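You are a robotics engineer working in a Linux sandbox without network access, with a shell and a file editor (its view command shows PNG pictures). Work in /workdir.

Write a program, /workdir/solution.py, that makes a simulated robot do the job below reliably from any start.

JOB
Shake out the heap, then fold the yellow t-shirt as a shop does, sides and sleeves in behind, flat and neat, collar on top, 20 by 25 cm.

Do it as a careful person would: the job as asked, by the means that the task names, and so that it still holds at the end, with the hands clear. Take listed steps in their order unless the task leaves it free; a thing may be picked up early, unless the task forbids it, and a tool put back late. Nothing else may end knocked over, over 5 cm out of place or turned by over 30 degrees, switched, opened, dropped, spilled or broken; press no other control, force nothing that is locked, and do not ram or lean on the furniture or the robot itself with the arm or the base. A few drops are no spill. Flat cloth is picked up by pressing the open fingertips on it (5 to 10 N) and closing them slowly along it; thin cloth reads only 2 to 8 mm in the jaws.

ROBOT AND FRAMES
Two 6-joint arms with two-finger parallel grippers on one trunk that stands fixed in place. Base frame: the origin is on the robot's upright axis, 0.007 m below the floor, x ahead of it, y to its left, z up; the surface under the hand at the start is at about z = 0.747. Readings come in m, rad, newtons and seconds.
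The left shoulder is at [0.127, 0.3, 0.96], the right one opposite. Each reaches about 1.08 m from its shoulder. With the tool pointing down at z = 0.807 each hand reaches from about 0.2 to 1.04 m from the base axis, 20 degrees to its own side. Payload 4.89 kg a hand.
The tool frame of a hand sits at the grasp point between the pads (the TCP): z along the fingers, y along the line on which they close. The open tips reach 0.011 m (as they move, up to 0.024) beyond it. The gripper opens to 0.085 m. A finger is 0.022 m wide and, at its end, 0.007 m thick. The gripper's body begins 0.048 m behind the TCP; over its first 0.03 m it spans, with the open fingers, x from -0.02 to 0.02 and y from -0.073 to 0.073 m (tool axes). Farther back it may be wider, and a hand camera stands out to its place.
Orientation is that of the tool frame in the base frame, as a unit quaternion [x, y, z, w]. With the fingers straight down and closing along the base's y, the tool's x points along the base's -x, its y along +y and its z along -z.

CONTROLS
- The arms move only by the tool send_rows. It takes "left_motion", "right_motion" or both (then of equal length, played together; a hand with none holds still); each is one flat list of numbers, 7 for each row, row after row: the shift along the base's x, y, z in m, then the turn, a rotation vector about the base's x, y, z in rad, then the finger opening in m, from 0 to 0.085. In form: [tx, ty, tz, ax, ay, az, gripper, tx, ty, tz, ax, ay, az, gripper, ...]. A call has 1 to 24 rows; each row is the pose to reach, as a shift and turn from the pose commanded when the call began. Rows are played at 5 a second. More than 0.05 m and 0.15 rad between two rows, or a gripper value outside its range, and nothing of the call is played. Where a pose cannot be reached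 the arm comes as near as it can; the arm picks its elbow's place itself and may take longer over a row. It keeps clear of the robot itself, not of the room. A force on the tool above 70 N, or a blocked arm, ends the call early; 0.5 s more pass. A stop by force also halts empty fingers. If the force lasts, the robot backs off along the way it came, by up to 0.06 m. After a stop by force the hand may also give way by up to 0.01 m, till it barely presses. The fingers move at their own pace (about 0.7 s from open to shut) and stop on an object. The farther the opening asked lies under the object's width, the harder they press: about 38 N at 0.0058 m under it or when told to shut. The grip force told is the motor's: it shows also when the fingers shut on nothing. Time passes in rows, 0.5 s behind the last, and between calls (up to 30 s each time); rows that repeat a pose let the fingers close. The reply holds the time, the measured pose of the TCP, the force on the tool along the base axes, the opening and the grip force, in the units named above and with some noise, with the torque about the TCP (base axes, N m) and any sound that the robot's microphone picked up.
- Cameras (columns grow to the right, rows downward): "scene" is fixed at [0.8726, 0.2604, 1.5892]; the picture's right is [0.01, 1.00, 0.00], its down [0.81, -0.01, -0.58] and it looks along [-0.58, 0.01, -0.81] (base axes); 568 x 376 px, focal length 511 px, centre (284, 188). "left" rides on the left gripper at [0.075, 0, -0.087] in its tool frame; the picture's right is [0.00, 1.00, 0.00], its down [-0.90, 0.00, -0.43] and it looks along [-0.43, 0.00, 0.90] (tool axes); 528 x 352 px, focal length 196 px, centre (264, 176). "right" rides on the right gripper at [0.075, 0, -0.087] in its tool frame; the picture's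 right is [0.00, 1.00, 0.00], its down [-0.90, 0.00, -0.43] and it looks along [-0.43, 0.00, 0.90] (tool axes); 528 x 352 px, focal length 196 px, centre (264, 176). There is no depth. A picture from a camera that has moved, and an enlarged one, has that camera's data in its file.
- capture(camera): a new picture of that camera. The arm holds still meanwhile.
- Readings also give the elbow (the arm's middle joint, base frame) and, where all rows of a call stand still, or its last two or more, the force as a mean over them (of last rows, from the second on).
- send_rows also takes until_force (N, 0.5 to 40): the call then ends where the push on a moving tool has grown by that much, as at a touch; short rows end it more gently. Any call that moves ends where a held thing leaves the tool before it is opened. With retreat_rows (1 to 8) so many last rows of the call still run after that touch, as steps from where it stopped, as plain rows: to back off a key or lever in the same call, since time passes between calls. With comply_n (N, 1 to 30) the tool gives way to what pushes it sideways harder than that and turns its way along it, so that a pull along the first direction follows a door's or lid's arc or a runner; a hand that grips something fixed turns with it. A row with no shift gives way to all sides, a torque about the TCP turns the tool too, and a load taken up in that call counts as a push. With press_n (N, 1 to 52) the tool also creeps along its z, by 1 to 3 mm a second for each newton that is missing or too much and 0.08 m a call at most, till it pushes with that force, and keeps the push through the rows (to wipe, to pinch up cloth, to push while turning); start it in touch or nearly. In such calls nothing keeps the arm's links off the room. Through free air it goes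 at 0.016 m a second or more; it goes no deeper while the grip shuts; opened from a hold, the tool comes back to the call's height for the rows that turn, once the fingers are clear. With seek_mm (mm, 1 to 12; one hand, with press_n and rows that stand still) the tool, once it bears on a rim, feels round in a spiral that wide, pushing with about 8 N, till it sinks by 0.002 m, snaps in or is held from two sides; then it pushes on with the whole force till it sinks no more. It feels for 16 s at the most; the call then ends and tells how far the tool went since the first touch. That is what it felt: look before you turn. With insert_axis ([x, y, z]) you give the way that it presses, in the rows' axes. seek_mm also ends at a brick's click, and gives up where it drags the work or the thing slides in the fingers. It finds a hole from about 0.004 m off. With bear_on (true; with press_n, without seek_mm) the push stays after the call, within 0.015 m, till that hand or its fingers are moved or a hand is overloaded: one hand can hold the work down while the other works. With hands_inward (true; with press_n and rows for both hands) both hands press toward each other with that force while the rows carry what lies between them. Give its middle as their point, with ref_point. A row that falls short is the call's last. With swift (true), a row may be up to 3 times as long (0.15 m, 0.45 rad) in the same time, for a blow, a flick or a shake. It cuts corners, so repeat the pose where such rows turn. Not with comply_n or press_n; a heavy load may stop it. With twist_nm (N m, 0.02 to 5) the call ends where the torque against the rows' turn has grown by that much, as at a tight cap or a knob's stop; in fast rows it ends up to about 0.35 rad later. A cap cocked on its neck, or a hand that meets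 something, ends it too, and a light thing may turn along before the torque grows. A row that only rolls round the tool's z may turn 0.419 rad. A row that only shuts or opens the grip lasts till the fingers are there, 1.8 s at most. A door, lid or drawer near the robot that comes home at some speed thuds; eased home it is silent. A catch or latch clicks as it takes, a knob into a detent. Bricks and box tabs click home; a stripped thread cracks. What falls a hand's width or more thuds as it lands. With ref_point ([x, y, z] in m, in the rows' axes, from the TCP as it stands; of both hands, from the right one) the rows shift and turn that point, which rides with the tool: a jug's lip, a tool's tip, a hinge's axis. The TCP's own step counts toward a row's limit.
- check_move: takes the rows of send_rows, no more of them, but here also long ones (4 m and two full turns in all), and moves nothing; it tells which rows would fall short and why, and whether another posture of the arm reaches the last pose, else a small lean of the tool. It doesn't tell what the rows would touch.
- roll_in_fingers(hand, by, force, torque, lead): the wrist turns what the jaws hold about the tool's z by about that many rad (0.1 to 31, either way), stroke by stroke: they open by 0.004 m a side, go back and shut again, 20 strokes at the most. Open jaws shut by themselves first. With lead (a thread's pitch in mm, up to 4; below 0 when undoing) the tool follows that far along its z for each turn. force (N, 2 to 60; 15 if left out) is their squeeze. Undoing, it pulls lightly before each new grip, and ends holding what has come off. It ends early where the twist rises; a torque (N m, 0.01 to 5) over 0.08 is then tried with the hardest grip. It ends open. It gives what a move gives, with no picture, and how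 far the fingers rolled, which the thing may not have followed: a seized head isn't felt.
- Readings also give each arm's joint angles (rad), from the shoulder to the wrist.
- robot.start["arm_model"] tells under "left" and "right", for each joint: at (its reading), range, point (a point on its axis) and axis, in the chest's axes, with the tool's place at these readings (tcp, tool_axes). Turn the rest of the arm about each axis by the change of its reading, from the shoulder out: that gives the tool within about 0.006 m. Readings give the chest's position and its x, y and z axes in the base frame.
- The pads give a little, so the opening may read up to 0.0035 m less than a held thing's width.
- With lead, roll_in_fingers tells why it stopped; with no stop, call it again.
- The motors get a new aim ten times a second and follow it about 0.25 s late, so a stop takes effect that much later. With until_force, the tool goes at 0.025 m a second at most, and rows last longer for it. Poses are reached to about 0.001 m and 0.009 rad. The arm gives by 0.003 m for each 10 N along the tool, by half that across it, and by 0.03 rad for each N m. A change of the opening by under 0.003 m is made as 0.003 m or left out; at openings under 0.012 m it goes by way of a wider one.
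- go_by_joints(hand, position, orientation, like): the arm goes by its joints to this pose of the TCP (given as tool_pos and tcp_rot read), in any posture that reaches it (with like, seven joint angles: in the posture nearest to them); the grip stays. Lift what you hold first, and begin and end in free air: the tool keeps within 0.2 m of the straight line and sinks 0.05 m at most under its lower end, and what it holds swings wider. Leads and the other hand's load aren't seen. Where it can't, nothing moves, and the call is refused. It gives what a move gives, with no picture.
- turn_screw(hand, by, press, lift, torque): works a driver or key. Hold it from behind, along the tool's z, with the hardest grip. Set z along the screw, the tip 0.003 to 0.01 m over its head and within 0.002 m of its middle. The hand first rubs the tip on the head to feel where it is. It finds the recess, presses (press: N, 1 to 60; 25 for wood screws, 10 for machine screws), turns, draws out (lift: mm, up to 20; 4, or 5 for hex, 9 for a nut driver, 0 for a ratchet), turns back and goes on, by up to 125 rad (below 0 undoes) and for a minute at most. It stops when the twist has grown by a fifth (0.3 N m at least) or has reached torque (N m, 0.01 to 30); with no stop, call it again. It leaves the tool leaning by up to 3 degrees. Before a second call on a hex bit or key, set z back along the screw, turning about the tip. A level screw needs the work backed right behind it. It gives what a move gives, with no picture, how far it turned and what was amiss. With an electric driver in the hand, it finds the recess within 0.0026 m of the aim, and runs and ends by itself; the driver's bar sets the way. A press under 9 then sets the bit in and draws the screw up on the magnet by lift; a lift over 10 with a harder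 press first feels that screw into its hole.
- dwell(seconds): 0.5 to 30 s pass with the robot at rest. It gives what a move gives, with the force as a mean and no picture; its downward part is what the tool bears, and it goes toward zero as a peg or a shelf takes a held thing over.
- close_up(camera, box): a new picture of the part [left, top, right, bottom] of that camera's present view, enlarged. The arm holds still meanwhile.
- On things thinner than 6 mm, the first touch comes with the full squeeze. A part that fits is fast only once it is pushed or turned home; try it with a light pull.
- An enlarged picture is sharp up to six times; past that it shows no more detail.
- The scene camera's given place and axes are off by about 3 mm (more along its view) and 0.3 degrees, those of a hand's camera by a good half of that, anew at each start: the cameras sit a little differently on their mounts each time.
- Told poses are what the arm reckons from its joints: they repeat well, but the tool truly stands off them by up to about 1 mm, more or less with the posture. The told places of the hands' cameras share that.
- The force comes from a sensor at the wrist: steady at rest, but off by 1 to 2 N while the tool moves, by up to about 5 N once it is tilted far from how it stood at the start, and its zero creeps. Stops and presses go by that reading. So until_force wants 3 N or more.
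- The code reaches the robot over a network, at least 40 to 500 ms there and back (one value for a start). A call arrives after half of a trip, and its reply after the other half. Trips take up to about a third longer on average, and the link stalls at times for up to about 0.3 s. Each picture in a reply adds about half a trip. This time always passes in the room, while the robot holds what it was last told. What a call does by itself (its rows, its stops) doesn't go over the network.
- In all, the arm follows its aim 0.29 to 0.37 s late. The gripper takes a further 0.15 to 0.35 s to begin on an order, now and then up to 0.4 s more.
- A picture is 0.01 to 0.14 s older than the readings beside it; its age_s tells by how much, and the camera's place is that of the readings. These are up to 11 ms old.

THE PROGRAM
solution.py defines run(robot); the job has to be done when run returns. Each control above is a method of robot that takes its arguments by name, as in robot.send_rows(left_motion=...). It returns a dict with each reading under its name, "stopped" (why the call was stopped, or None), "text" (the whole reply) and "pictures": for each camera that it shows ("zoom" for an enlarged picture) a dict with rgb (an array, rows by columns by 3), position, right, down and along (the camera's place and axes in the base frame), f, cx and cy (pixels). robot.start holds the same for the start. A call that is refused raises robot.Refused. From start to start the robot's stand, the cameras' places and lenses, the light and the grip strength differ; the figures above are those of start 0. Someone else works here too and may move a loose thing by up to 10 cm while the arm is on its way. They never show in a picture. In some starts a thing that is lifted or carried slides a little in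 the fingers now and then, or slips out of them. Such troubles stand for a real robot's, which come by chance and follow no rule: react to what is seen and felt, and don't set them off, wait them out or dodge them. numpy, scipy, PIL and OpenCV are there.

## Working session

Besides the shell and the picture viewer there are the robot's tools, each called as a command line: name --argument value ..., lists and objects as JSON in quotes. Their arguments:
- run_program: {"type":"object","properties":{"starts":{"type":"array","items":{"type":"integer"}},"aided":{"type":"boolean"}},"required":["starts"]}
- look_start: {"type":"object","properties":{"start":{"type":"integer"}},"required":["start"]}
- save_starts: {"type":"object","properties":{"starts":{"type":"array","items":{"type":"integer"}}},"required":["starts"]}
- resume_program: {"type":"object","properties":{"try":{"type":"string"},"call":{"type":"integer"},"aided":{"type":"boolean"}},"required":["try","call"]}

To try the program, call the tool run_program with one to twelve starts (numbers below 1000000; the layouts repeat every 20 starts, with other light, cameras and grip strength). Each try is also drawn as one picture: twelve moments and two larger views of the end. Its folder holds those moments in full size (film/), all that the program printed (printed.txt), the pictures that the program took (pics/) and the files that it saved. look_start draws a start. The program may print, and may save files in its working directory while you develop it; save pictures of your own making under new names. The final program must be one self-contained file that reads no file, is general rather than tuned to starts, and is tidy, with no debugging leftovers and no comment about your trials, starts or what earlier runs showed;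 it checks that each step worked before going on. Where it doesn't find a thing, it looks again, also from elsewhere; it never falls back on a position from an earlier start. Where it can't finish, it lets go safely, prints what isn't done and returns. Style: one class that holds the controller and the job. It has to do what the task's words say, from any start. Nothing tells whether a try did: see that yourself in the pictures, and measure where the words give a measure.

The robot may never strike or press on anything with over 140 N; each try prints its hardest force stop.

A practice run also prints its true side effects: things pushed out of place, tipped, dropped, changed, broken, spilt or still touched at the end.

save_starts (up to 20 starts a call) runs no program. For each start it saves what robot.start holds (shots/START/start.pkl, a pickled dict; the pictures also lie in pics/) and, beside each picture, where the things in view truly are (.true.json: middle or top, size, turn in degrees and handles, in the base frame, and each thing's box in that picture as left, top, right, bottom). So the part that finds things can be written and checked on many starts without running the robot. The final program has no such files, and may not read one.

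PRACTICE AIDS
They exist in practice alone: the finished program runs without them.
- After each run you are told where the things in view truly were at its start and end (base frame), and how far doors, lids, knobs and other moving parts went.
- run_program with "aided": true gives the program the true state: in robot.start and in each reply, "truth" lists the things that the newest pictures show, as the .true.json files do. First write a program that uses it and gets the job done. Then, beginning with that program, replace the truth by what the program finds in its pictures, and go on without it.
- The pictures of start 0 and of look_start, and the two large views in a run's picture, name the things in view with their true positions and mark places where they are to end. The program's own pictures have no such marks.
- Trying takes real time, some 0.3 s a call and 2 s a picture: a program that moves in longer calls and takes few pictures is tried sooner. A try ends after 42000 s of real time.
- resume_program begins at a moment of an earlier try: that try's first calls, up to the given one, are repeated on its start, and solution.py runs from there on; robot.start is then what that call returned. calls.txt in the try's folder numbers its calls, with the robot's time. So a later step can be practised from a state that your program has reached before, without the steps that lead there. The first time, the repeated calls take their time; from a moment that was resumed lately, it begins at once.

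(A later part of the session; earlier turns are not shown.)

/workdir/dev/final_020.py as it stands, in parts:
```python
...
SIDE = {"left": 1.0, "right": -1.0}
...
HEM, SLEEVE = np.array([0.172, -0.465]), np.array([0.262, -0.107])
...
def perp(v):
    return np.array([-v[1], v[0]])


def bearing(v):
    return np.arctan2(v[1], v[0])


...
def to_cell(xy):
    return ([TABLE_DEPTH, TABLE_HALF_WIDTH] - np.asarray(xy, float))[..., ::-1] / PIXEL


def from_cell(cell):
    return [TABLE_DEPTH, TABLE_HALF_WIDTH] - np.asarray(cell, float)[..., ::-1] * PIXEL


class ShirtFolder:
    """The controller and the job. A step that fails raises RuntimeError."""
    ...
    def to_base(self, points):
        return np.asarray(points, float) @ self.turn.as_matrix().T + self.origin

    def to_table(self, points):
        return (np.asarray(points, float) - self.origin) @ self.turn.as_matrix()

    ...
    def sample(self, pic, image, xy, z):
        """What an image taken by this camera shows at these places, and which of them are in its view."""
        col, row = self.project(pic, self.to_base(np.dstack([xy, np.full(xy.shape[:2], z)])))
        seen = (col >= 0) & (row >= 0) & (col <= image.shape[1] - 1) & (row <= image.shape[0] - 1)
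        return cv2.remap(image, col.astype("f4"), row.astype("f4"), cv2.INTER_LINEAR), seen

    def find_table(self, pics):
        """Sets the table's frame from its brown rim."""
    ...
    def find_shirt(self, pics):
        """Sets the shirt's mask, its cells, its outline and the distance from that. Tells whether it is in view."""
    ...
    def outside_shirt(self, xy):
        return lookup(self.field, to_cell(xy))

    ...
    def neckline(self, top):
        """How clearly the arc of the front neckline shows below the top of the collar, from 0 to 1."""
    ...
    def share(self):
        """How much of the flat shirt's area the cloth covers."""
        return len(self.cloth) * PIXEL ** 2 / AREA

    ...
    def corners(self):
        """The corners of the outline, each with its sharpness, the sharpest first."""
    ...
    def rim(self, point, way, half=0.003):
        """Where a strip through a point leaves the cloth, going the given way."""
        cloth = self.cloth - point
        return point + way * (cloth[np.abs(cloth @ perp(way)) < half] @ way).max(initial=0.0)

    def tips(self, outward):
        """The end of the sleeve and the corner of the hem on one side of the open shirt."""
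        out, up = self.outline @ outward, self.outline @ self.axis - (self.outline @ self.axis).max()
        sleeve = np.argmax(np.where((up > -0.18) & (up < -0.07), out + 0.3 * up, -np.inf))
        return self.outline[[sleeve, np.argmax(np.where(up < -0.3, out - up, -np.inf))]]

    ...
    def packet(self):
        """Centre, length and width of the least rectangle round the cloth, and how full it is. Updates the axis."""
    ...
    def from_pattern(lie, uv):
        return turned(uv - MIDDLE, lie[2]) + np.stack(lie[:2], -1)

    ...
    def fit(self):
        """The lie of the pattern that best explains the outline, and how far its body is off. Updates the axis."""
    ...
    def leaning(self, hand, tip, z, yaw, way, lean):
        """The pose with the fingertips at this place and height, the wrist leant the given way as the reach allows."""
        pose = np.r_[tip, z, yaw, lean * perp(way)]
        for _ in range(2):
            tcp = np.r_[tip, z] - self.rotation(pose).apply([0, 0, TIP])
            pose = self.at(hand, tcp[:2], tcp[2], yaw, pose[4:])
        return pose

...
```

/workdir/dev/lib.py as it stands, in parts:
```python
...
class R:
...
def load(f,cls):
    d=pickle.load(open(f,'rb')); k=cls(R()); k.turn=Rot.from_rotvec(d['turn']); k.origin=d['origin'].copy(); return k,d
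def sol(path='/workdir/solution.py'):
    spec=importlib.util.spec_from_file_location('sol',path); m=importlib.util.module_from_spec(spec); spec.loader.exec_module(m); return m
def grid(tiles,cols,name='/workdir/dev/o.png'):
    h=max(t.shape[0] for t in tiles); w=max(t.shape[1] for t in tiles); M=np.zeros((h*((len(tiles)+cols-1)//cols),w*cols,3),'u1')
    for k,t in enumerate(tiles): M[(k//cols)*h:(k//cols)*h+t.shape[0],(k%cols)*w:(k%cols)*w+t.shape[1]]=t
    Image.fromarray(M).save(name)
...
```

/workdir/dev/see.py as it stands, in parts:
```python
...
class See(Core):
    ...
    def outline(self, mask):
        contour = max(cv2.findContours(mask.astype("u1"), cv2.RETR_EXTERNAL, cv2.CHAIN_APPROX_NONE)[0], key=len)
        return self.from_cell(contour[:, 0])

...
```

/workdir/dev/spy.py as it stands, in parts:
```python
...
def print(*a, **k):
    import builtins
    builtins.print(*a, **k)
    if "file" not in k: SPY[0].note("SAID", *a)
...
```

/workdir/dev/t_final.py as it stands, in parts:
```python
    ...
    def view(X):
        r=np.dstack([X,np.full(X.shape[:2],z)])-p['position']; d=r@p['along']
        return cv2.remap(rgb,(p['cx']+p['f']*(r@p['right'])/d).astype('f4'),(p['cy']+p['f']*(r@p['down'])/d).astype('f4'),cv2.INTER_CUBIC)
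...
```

View /workdir/dev/o.png

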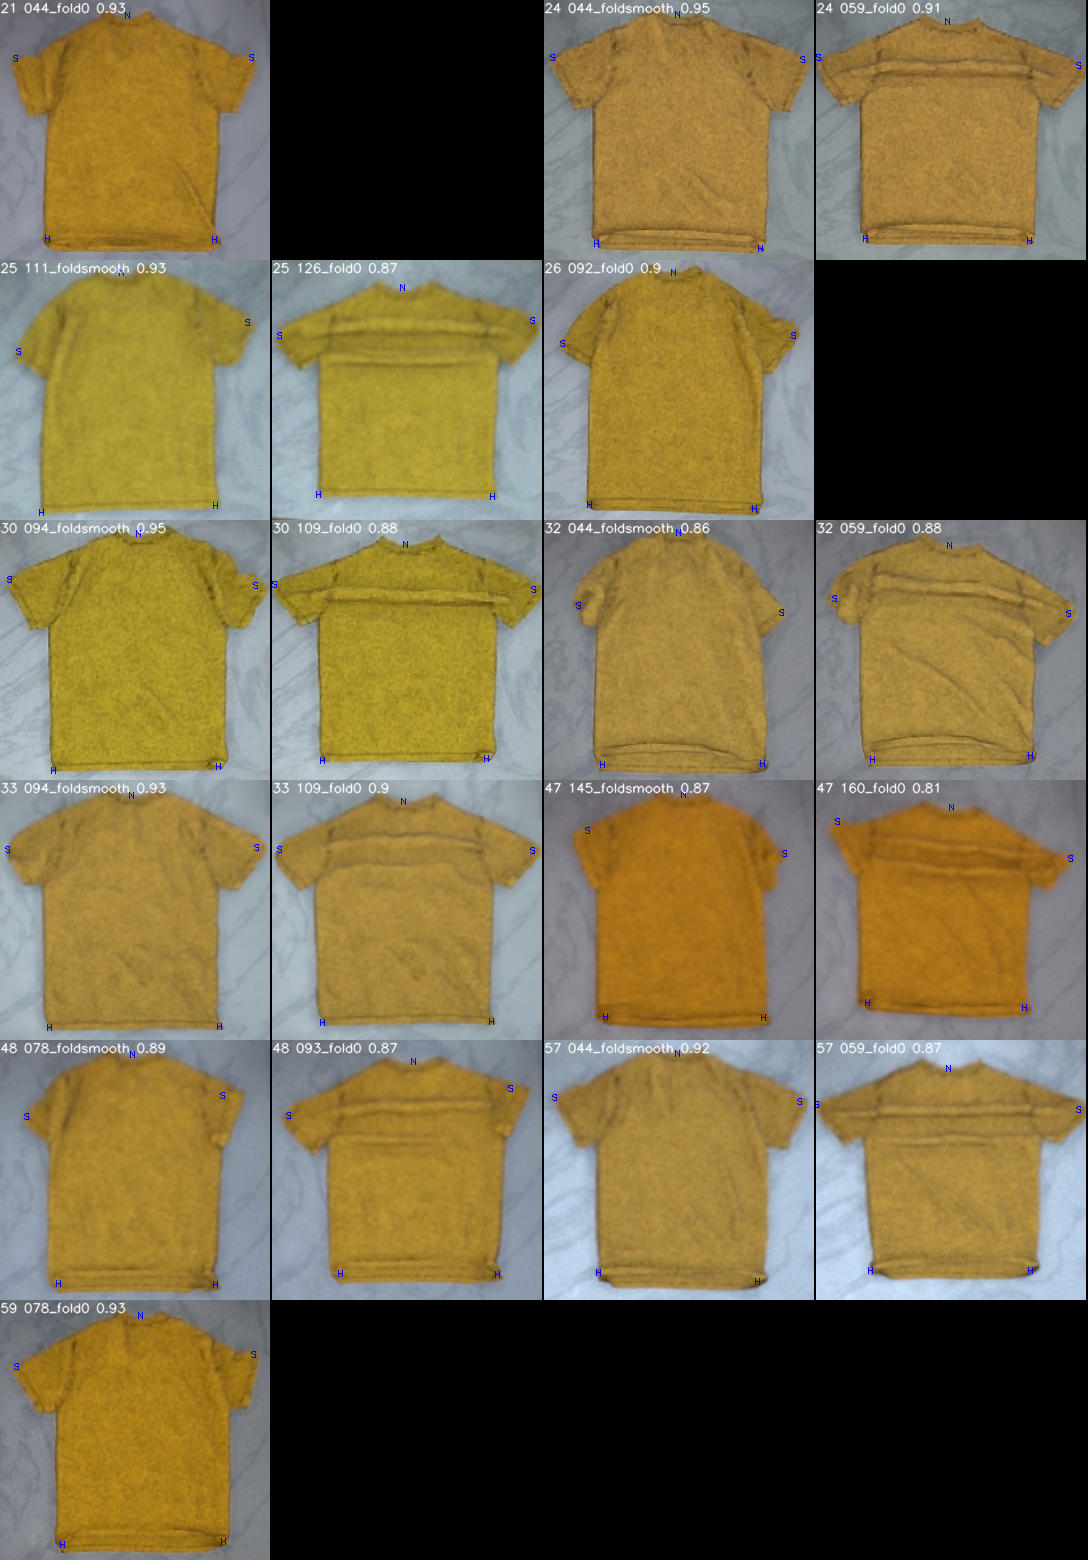

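```bash
cd /workdir/dev && cat > t_replay.py <<'EOF'
"""Replays the looks of unaided tries through the perception."""
from lib import *
import json
def pic(f):
    p={k:np.array(v) for k,v in json.load(open(f[:-3]+'json')).items()}; p['rgb']=np.array(Image.open(f).convert('RGB')); return p
def looks(m,run):
    F=sorted(glob.glob(run+'/pics/*.png'),key=lambda f:(int(f.split('/')[-1].split('_')[0]),f))[3:]
    k=m.ShirtFolder(R()); last=pic([f for f in F if 'left' in f][-1]); k.origin[2]=last['position'][2]-0.087-0.56
    k.find_table([pic(f) for f in F[:2]]); k.mid=np.clip(0.6*k.to_table([0.6,0,0])[1],-0.15,0.06); k.near=np.clip(0.42-k.to_base([0,k.mid,0])[0],0.065,0.16)
    for i,(a,b) in enumerate(zip(F,F[1:])):
        if 'left' in a and 'right' in b and abs(json.load(open(a[:-3]+'json'))['position'][2]-last['position'][2])<0.01:
            k.pics=[pic(a),pic(b)]; k.level=0.003; k.find_shirt(k.pics); z=F[i+2] if i+2<len(F) and 'zoom' in F[i+2] else None
            k.robot.close_up=lambda **kw:{'pictures':{'zoom':pic(z)}}
            yield int(a.split('/')[-1].split('_')[0]),k,z
if __name__=='__main__':
    m=sol('/workdir/dev/final_020.py')
    for run in sum([sorted(glob.glob('/workdir/runs/'+r)) for r in sys.argv[1].split(',')],[]):
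        for n,k,z in looks(m,run):
            if z and k.share()>0.7:
                lie,off=k.fit(); up=k.neckline(k.from_pattern(lie,np.zeros(2)))
                if k.axis[0]>0.9 and up<0.62: print(run[-12:],n,f"share {k.share():.3f} off {off:.4f} slack needed {max(off,(1-k.share())/10.5):.4f} sleeves",[round(float((k.tips(o)[0]-lie[:2])@o-m.HEM[0]),3) for o in (m.perp(k.axis),-m.perp(k.axis))],f'axis {k.axis[0]:.3f}')
EOF
python3 t_replay.py '017_*,020_*'
```

```text
017_start100 72 share 0.890 off 0.0114 slack needed 0.0114 sleeves [0.041, 0.079] axis 0.999
017_start100 245 share 0.936 off 0.0091 slack needed 0.0091 sleeves [0.071, 0.057] axis 1.000
017_start101 52 share 0.920 off 0.0081 slack needed 0.0081 sleeves [0.081, 0.075] axis 0.999
017_start101 247 share 0.912 off 0.0074 slack needed 0.0084 sleeves [0.085, 0.061] axis 1.000
017_start102 53 share 0.848 off 0.0306 slack needed 0.0306 sleeves [0.078, 0.075] axis 0.999
017_start102 155 share 0.924 off 0.0076 slack needed 0.0076 sleeves [0.061, 0.087] axis 0.999
017_start102 323 share 0.923 off 0.0088 slack needed 0.0088 sleeves [0.063, 0.037] axis 1.000
017_start103 124 share 0.845 off 0.0102 slack needed 0.0147 sleeves [0.041, 0.061] axis 1.000
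017_start103 217 share 0.836 off 0.0076 slack needed 0.0157 sleeves [0.036, 0.034] axis 1.000
017_start103 360 share 0.815 off 0.0183 slack needed 0.0183 sleeves [0.07, 0.019] axis 0.998
017_start103 395 share 0.829 off 0.0116 slack needed 0.0163 sleeves [0.06, -0.023] axis 0.999
017_start103 429 share 0.830 off 0.0122 slack needed 0.0162 sleeves [0.031, 0.069] axis 1.000
017_start104 51 share 0.923 off 0.0039 slack needed 0.0074 sleeves [0.078, 0.072] axis 0.999
017_start104 280 share 0.823 off 0.0109 slack needed 0.0169 sleeves [-0.022, 0.025] axis 0.999
017_start104 316 share 0.757 off 0.0156 slack needed 0.0231 sleeves [-0.015, 0.007] axis 0.998
017_start104 404 share 0.940 off 0.0068 slack needed 0.0068 sleeves [0.084, 0.036] axis 1.000
017_start105 93 share 0.920 off 0.0084 slack needed 0.0084 sleeves [0.089, 0.083] axis 1.000
017_start106 70 share 0.945 off 0.0052 slack needed 0.0053 sleeves [0.078, 0.084] axis 1.000
017_start107 153 share 0.898 off 0.0057 slack needed 0.0097 sleeves [0.034, 0.038] axis 1.000
017_start108 95 share 0.929 off 0.0067 slack needed 0.0068 sleeves [0.081, 0.057] axis 1.000
017_start109 71 share 0.901 off 0.0046 slack needed 0.0094 sleeves [0.046, 0.076] axis 1.000
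017_start110 133 share 0.891 off 0.0081 slack needed 0.0104 sleeves [0.038, 0.039] axis 0.999
017_start111 92 share 0.804 off 0.0133 slack needed 0.0187 sleeves [0.03, 0.035] axis 0.999
017_start111 188 share 0.905 off 0.0061 slack needed 0.0090 sleeves [0.037, 0.071] axis 0.997
020_start112 53 share 0.910 off 0.0086 slack needed 0.0086 sleeves [0.039, 0.075] axis 1.000
020_start113 111 share 0.938 off 0.0073 slack needed 0.0073 sleeves [0.06, 0.088] axis 1.000
020_start114 53 share 0.928 off 0.0077 slack needed 0.0077 sleeves [0.085, 0.071] axis 1.000
020_start115 51 share 0.860 off 0.0102 slack needed 0.0133 sleeves [0.073, 0.017] axis 1.000
020_start115 91 share 0.821 off 0.0115 slack needed 0.0171 sleeves [0.052, 0.053] axis 0.996
020_start115 187 share 0.862 off 0.0062 slack needed 0.0131 sleeves [0.054, 0.032] axis 1.000
020_start116 108 share 0.871 off 0.0126 slack needed 0.0126 sleeves [0.037, 0.003] axis 0.997
020_start116 146 share 0.886 off 0.0102 slack needed 0.0109 sleeves [0.027, 0.063] axis 1.000
020_start116 313 share 0.864 off 0.0127 slack needed 0.0130 sleeves [0.063, 0.028] axis 1.000
020_start116 368 share 0.937 off 0.0058 slack needed 0.0060 sleeves [0.055, 0.09] axis 0.999
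020_start117 90 share 0.913 off 0.0083 slack needed 0.0083 sleeves [0.079, 0.065] axis 1.000
020_start118 92 share 0.956 off 0.0080 slack needed 0.0080 sleeves [0.083, 0.084] axis 0.996
020_start119 94 share 0.874 off 0.0044 slack needed 0.0120 sleeves [0.04, 0.025] axis 1.000
020_start119 170 share 0.889 off 0.0043 slack needed 0.0105 sleeves [0.05, 0.069] axis 0.999
020_start120 94 share 0.924 off 0.0097 slack needed 0.0097 sleeves [0.077, 0.072] axis 0.999
020_start120 133 share 0.885 off 0.0053 slack needed 0.0109 sleeves [0.08, 0.033] axis 0.998
020_start120 450 share 0.888 off 0.0068 slack needed 0.0106 sleeves [0.084, 0.032] axis 1.000
020_start120 484 share 0.784 off 0.0222 slack needed 0.0222 sleeves [0.017, 0.042] axis 0.999
020_start120 755 share 0.777 off 0.0210 slack needed 0.0212 sleeves [0.059, 0.025] axis 0.994
020_start120 789 share 0.839 off 0.0153 slack needed 0.0153 sleeves [0.06, 0.055] axis 0.999
020_start120 857 share 0.851 off 0.0118 slack needed 0.0142 sleeves [0.063, 0.055] axis 0.999
020_start121 183 share 0.840 off 0.0078 slack needed 0.0152 sleeves [0.05, -0.033] axis 0.999
020_start121 219 share 0.800 off 0.0127 slack needed 0.0191 sleeves [0.036, 0.05] axis 0.999
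020_start121 377 share 0.847 off 0.0083 slack needed 0.0146 sleeves [0.038, 0.062] axis 1.000
020_start121 429 share 0.832 off 0.0074 slack needed 0.0160 sleeves [0.032, 0.05] axis 0.999
020_start121 482 share 0.799 off 0.0139 slack needed 0.0191 sleeves [0.034, 0.035] axis 0.999
020_start121 549 share 0.855 off 0.0087 slack needed 0.0138 sleeves [0.053, 0.059] axis 0.999
020_start122 52 share 0.919 off 0.0087 slack needed 0.0087 sleeves [0.069, 0.063] axis 1.000
020_start122 246 share 0.925 off 0.0075 slack needed 0.0075 sleeves [0.079, 0.071] axis 1.000
020_start124 52 share 0.889 off 0.0045 slack needed 0.0106 sleeves [0.075, 0.062] axis 1.000
```

```bash
cd /workdir/dev && cat > t_r2.py <<'EOF'
from t_replay import *
from itertools import combinations
m=sol('/workdir/dev/final_020.py'); T=[]
for run in sorted(glob.glob('/workdir/runs/017_*')+glob.glob('/workdir/runs/020_*')):
    for n,k,z in looks(m,run):
        if z or not 0.45<k.share()<0.755 or np.ptp(k.outline[:,1])<0.38 or k.outline[:,0].min()>k.near+0.02: continue
        E=[]
        for (a,sa),(b,sb) in combinations(k.corners(),2):
            gap=np.linalg.norm(a-b); cr=np.abs(k.outside_shirt(np.linspace(a,b,20))).max()
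            if min(a[0],b[0])-k.near>0.12 and 0.2<gap<0.47 and cr<0.06: E.append((min(sa,sb),gap,cr,a,b))
        if E:
            e=max(E,key=lambda e:e[0]); print(run[-12:],n,f"share {k.share():.2f} sharp {e[0]:.2f} gap {e[1]:.2f} crooked {e[2]:.3f}")
            if 0.18<e[0]<0.34:
                im=np.ascontiguousarray(k.sample(k.view,k.view['rgb'],m.from_cell(np.dstack(np.indices(m.MAP_SHAPE)[::-1])),0)[0])
                for p in e[3:]: cv2.circle(im,tuple(m.to_cell(p).astype(int).tolist()),4,(255,0,0),-1)
                c=int(m.to_cell([0,k.mid])[0]); im=np.ascontiguousarray(im[110:400,c-160:c+160]); cv2.putText(im,f"{run[-3:]} {n} {e[0]:.2f} cr {e[2]:.3f}",(2,14),0,0.5,(255,255,255),1,cv2.LINE_AA); T.append(im)
grid(T,4)
EOF
python3 t_r2.py
```

```text
017_start100 31 share 0.59 sharp 0.41 gap 0.25 crooked 0.041
017_start100 210 share 0.58 sharp 0.33 gap 0.36 crooked 0.045
017_start101 193 share 0.57 sharp 0.38 gap 0.32 crooked 0.036
017_start102 96 share 0.70 sharp 0.43 gap 0.34 crooked 0.010
017_start103 65 share 0.59 sharp 0.32 gap 0.31 crooked 0.006
017_start103 163 share 0.70 sharp 0.31 gap 0.33 crooked 0.015
017_start103 254 share 0.69 sharp 0.34 gap 0.34 crooked 0.011
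017_start103 308 share 0.70 sharp 0.32 gap 0.34 crooked 0.016
017_start103 378 share 0.61 sharp 0.36 gap 0.33 crooked 0.014
017_start104 31 share 0.65 sharp 0.38 gap 0.32 crooked 0.020
017_start104 191 share 0.52 sharp 0.29 gap 0.25 crooked 0.025
017_start104 209 share 0.55 sharp 0.39 gap 0.21 crooked 0.053
017_start104 227 share 0.75 sharp 0.34 gap 0.24 crooked 0.041
017_start104 352 share 0.64 sharp 0.38 gap 0.34 crooked 0.016
017_start105 32 share 0.51 sharp 0.36 gap 0.28 crooked 0.009
017_start106 50 share 0.71 sharp 0.33 gap 0.32 crooked 0.016
017_start107 31 share 0.54 sharp 0.43 gap 0.24 crooked 0.027
017_start108 32 share 0.57 sharp 0.39 gap 0.31 crooked 0.010
017_start110 32 share 0.52 sharp 0.20 gap 0.24 crooked 0.015
017_start110 52 share 0.72 sharp 0.39 gap 0.34 crooked 0.021
017_start111 31 share 0.55 sharp 0.36 gap 0.30 crooked 0.006
017_start111 133 share 0.69 sharp 0.37 gap 0.33 crooked 0.011
020_start112 31 share 0.65 sharp 0.38 gap 0.32 crooked 0.017
020_start113 51 share 0.71 sharp 0.36 gap 0.33 crooked 0.013
020_start114 32 share 0.69 sharp 0.40 gap 0.26 crooked 0.052
020_start115 131 share 0.68 sharp 0.32 gap 0.33 crooked 0.011
020_start116 69 share 0.52 sharp 0.19 gap 0.25 crooked 0.012
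020_start116 89 share 0.73 sharp 0.30 gap 0.32 crooked 0.011
020_start116 278 share 0.61 sharp 0.34 gap 0.35 crooked 0.039
020_start117 71 share 0.64 sharp 0.28 gap 0.30 crooked 0.019
020_start119 115 share 0.74 sharp 0.27 gap 0.36 crooked 0.027
020_start119 133 share 0.54 sharp 0.22 gap 0.23 crooked 0.014
020_start119 152 share 0.67 sharp 0.40 gap 0.35 crooked 0.009
020_start120 32 share 0.66 sharp 0.34 gap 0.32 crooked 0.011
020_start120 297 share 0.66 sharp 0.25 gap 0.35 crooked 0.030
020_start120 331 share 0.50 sharp 0.32 gap 0.34 crooked 0.019
020_start120 349 share 0.64 sharp 0.18 gap 0.33 crooked 0.038
020_start120 381 share 0.64 sharp 0.21 gap 0.34 crooked 0.031
020_start120 398 share 0.67 sharp 0.32 gap 0.33 crooked 0.028
020_start120 573 share 0.71 sharp 0.24 gap 0.32 crooked 0.017
020_start120 590 share 0.56 sharp 0.24 gap 0.36 crooked 0.040
020_start120 606 share 0.65 sharp 0.24 gap 0.33 crooked 0.026
020_start120 623 share 0.53 sharp 0.20 gap 0.24 crooked 0.010
020_start120 639 share 0.66 sharp 0.27 gap 0.33 crooked 0.025
020_start120 688 share 0.69 sharp 0.24 gap 0.35 crooked 0.030
020_start120 704 share 0.68 sharp 0.30 gap 0.33 crooked 0.018
020_start121 72 share 0.63 sharp 0.26 gap 0.39 crooked 0.034
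020_start121 92 share 0.52 sharp 0.22 gap 0.25 crooked 0.017
020_start121 111 share 0.66 sharp 0.41 gap 0.34 crooked 0.014
020_start121 147 share 0.59 sharp 0.21 gap 0.23 crooked 0.008
020_start121 165 share 0.68 sharp 0.33 gap 0.33 crooked 0.015
020_start121 256 share 0.70 sharp 0.40 gap 0.33 crooked 0.010
020_start121 309 share 0.75 sharp 0.23 gap 0.22 crooked 0.014
020_start121 326 share 0.62 sharp 0.28 gap 0.39 crooked 0.034
020_start121 343 share 0.50 sharp 0.23 gap 0.34 crooked 0.041
020_start121 360 share 0.64 sharp 0.39 gap 0.34 crooked 0.018
020_start121 516 share 0.51 sharp 0.23 gap 0.25 crooked 0.013
020_start121 533 share 0.70 sharp 0.34 gap 0.35 crooked 0.012
020_start122 193 share 0.50 sharp 0.32 gap 0.23 crooked 0.029
020_start122 211 share 0.73 sharp 0.40 gap 0.35 crooked 0.044
020_start124 31 share 0.64 sharp 0.41 gap 0.23 crooked 0.027
```

View /workdir/dev/o.png

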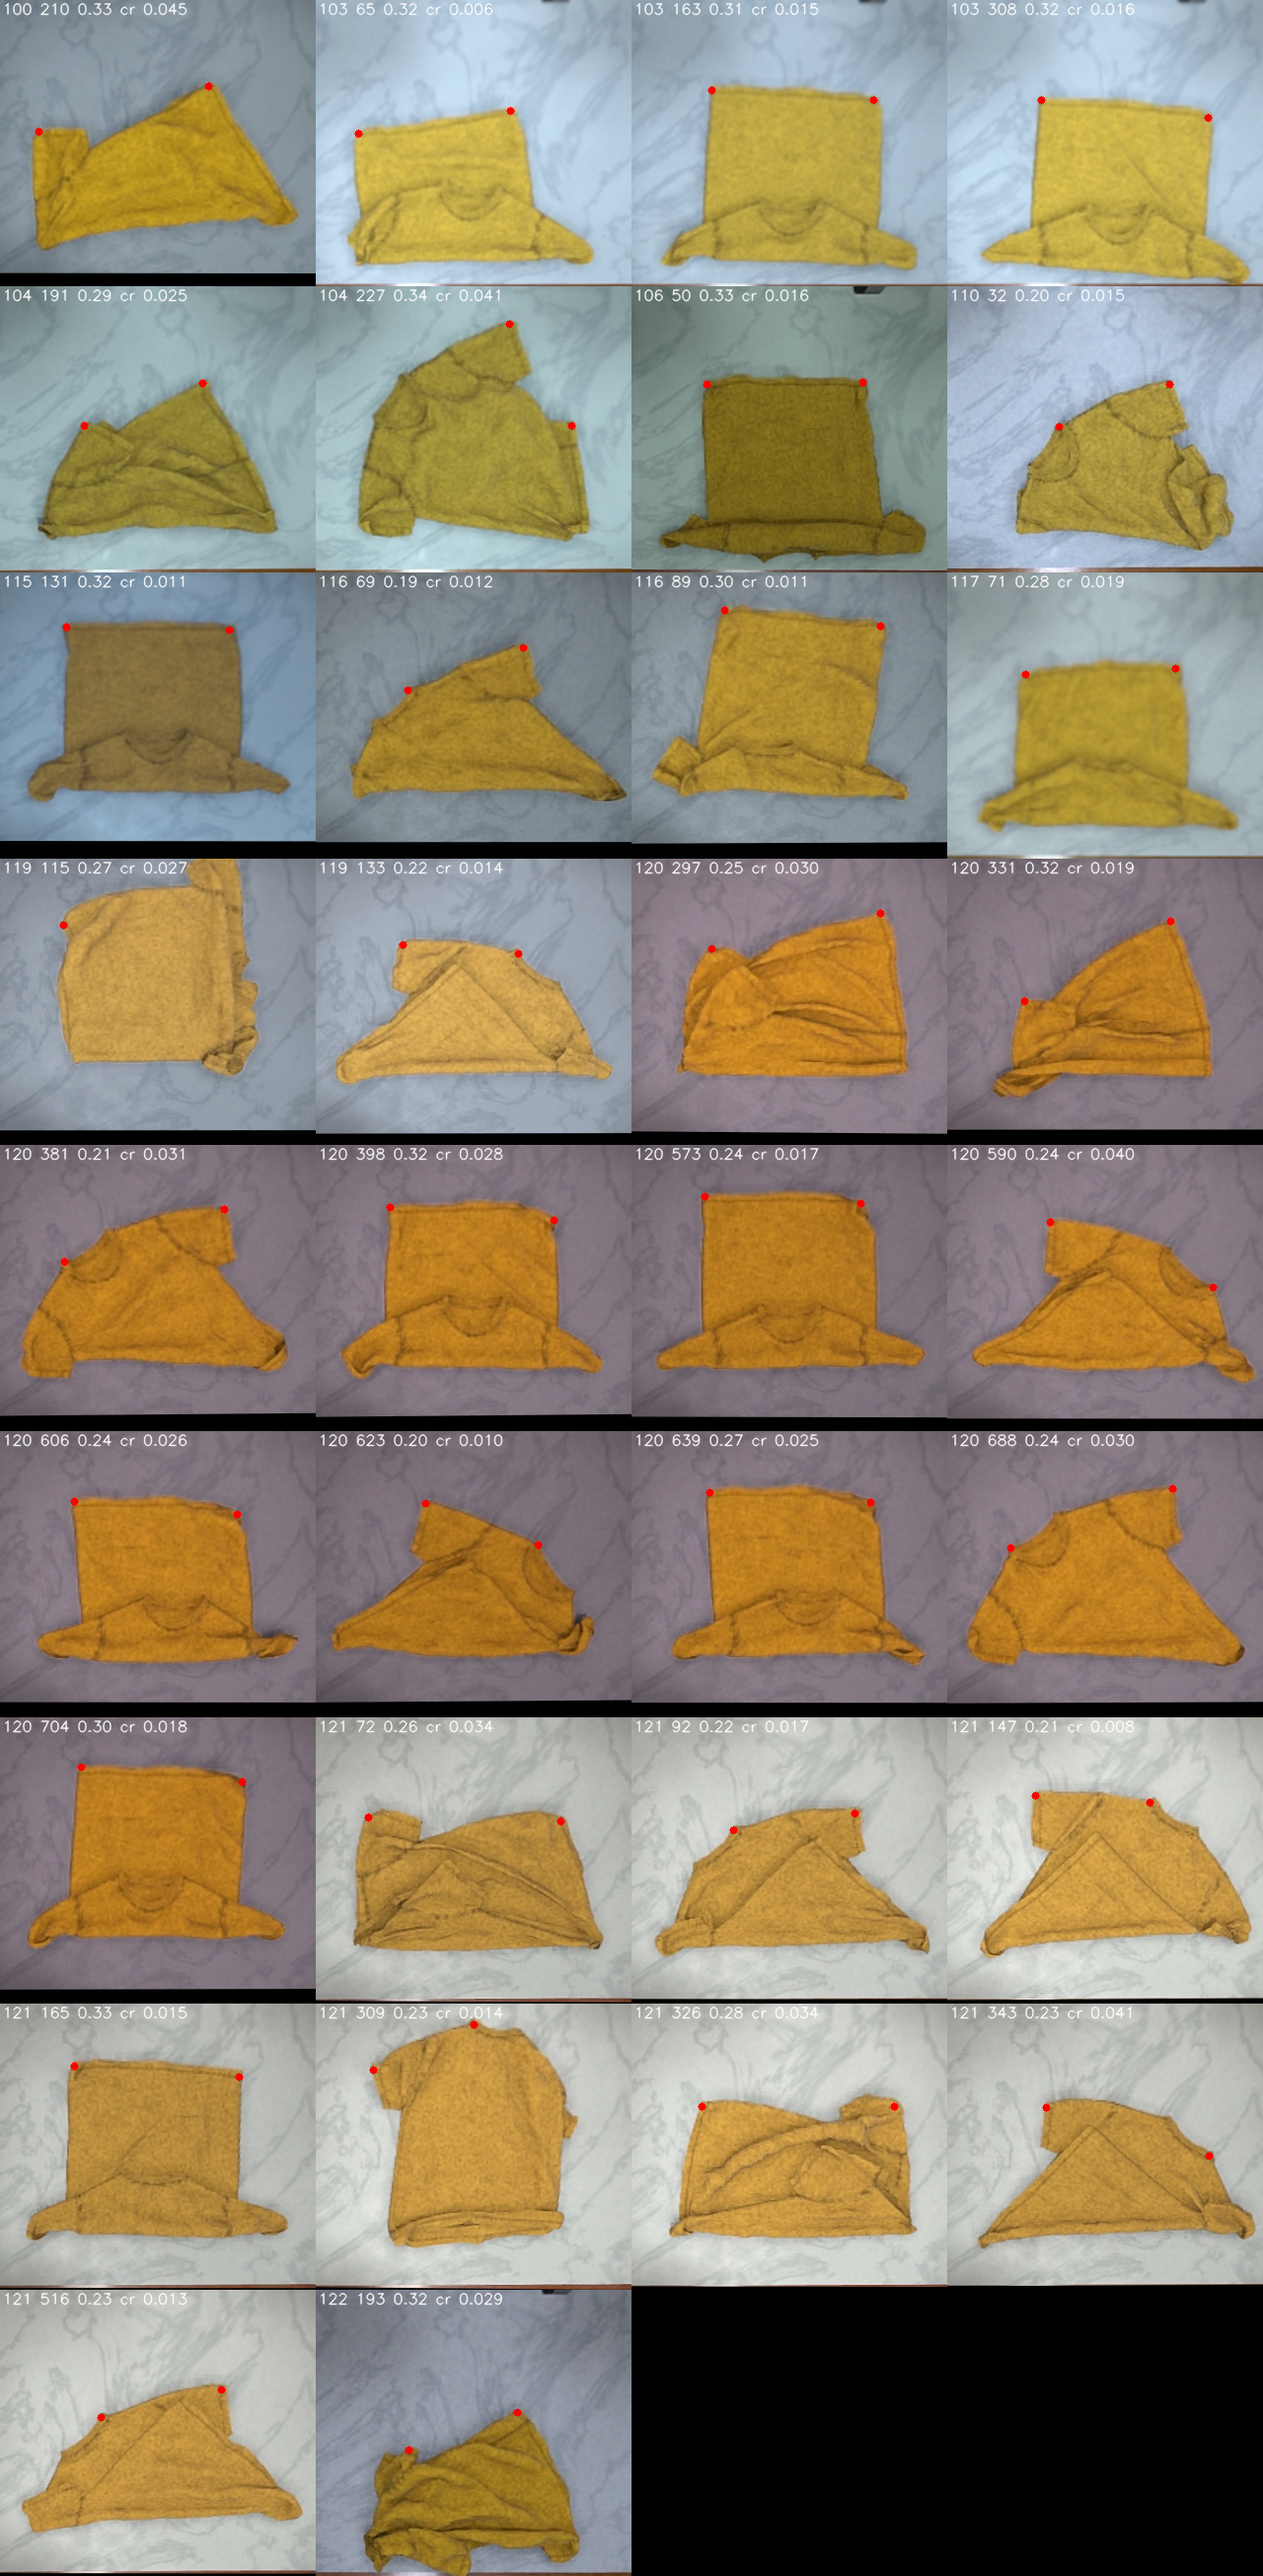

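```bash
cd /workdir/dev && cat > t_r3.py <<'EOF'
from t_replay import *
m=sol('/workdir/dev/final_020.py')
def edge(k,way):
    c=k.cloth.mean(0); us=np.linspace(-0.065,0.065,14); s=m.perp(way)
    return np.degrees(np.polyfit(us,[(k.rim(c+u*s,way)-c)@way for u in us],1)[0])
for run in sum([sorted(glob.glob('/workdir/runs/'+r)) for r in sys.argv[1].split(',')],[]):
    prev=None
    for n,k,z in looks(m,run):
        k.axis=m.AWAY; c,l,w,fill=k.packet()
        if prev is not None and l<0.29:
            ax,hem,bow,lean=prev; print(run[-12:],n,f"table {np.degrees(k.turn.as_rotvec()[2]):5.1f} strip {np.degrees(m.bearing(ax)):5.1f} hem {hem:5.1f} bow {bow:5.1f} skew {edge(k,-ax):5.1f} leans",lean)
        prev=None
        if l>0.42 and w<0.23 and fill>0.8:
            q=(k.cloth-c)@np.array([k.axis,m.perp(k.axis)]).T; mid=[q[np.abs(q[:,0]-v)<0.02,1].mean() for v in (-0.19,0,0.17)]
            lean=[round(float(k.leaning(h,c+0.17*k.axis+m.SIDE[h]*0.072*m.perp(k.axis),0.034,-1.57*m.SIDE[h],k.axis,0.6)[4:]@m.perp(k.axis)),2) for h in m.HANDS]
            prev=k.axis,edge(k,-k.axis),1000*(mid[1]-(mid[0]+mid[2])/2),lean
EOF
python3 t_r3.py '017_*,020_*'; python3 t_stage.py '020_start113,020_start116,020_start117,020_start118' 6 0 0.0017
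```

```text
017_start100 119 table   4.0 strip   0.6 hem   4.0 bow   2.7 skew  -4.6 leans [0.55, 0.24]
017_start100 288 table   4.0 strip   1.6 hem  -3.2 bow  -1.8 skew   1.7 leans [0.51, 0.15]
017_start101 100 table   4.5 strip   4.2 hem   3.4 bow   1.3 skew   0.5 leans [0.6, 0.19]
017_start101 289 table   4.5 strip   3.1 hem   2.8 bow  -1.7 skew  -3.1 leans [0.55, 0.19]
017_start102 199 table  -7.0 strip  -1.0 hem   0.6 bow  -2.4 skew   1.6 leans [0.02, 0.25]
017_start102 365 table  -7.0 strip   1.8 hem   0.3 bow  -1.3 skew   1.8 leans [0.03, 0.16]
017_start103 471 table  -7.0 strip  -0.0 hem   0.1 bow  -3.9 skew  -1.8 leans [0.31, 0.43]
017_start104 99 table -11.2 strip  -2.6 hem   0.5 bow  -0.6 skew   1.2 leans [-0.04, 0.6]
017_start104 445 table -11.2 strip   0.0 hem  -0.2 bow   1.6 skew   3.8 leans [0.05, 0.6]
017_start105 139 table -10.0 strip   0.7 hem   9.1 bow  -0.6 skew   0.4 leans [0.14, 0.6]
017_start106 117 table  -8.8 strip   0.0 hem  -1.1 bow   0.5 skew   1.4 leans [0.14, 0.56]
017_start107 197 table   9.8 strip   1.3 hem  -0.9 bow  -4.6 skew  -1.6 leans [0.6, 0.05]
017_start108 141 table   3.5 strip   0.8 hem   0.8 bow  -4.9 skew  -1.2 leans [0.51, 0.2]
017_start109 119 table   3.7 strip   1.0 hem   1.2 bow  -2.5 skew  -3.0 leans [0.51, 0.2]
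017_start110 178 table  -9.5 strip  -0.0 hem  -1.2 bow  -3.0 skew  -1.5 leans [0.14, 0.6]
017_start111 232 table  -0.8 strip   3.7 hem   0.3 bow   2.2 skew  -0.0 leans [0.6, 0.47]
020_start112 100 table  -1.7 strip   6.5 hem   6.7 bow   2.4 skew  -0.4 leans [0.6, 0.43]
020_start113 156 table  10.5 strip   2.6 hem   1.4 bow   4.9 skew  -3.0 leans [0.6, 0.09]
020_start114 102 table  -4.7 strip   0.6 hem  -0.0 bow  -0.9 skew   0.6 leans [0.32, 0.43]
020_start115 230 table  -4.2 strip  -0.0 hem  -5.3 bow   4.3 skew  -2.6 leans [0.46, 0.47]
020_start116 190 table   6.0 strip   5.0 hem   1.9 bow  -5.9 skew  -4.1 leans [0.6, 0.14]
020_start116 410 table   6.0 strip   7.2 hem   0.2 bow  -2.5 skew  -8.3 leans [0.6, 0.04]
020_start117 136 table  -5.0 strip   2.4 hem  -0.0 bow   0.1 skew  -1.2 leans [0.41, 0.43]
020_start118 138 table  -4.2 strip  -5.2 hem  -2.2 bow   2.2 skew  -0.8 leans [0.36, 0.52]
020_start119 214 table   6.0 strip   2.8 hem  10.6 bow  -0.3 skew  -0.3 leans [0.6, 0.1]
020_start120 192 table   4.0 strip   3.1 hem   0.3 bow  -2.0 skew   1.6 leans [0.51, 0.1]
020_start120 898 table   4.0 strip  -3.2 hem  -1.9 bow   1.9 skew   1.3 leans [0.46, 0.29]
020_start121 590 table   4.2 strip   7.0 hem   4.1 bow  -1.5 skew  -2.7 leans [0.6, 0.09]
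020_start122 100 table  -7.3 strip  -1.7 hem  -0.8 bow   3.4 skew  -0.6 leans [0.02, 0.3]
020_start122 289 table  -7.3 strip   3.2 hem   2.7 bow   4.6 skew  -1.5 leans [0.08, 0.15]
020_start124 101 table -11.2 strip  -0.0 hem   0.4 bow  -3.2 skew   3.8 leans [0.01, 0.6]
```

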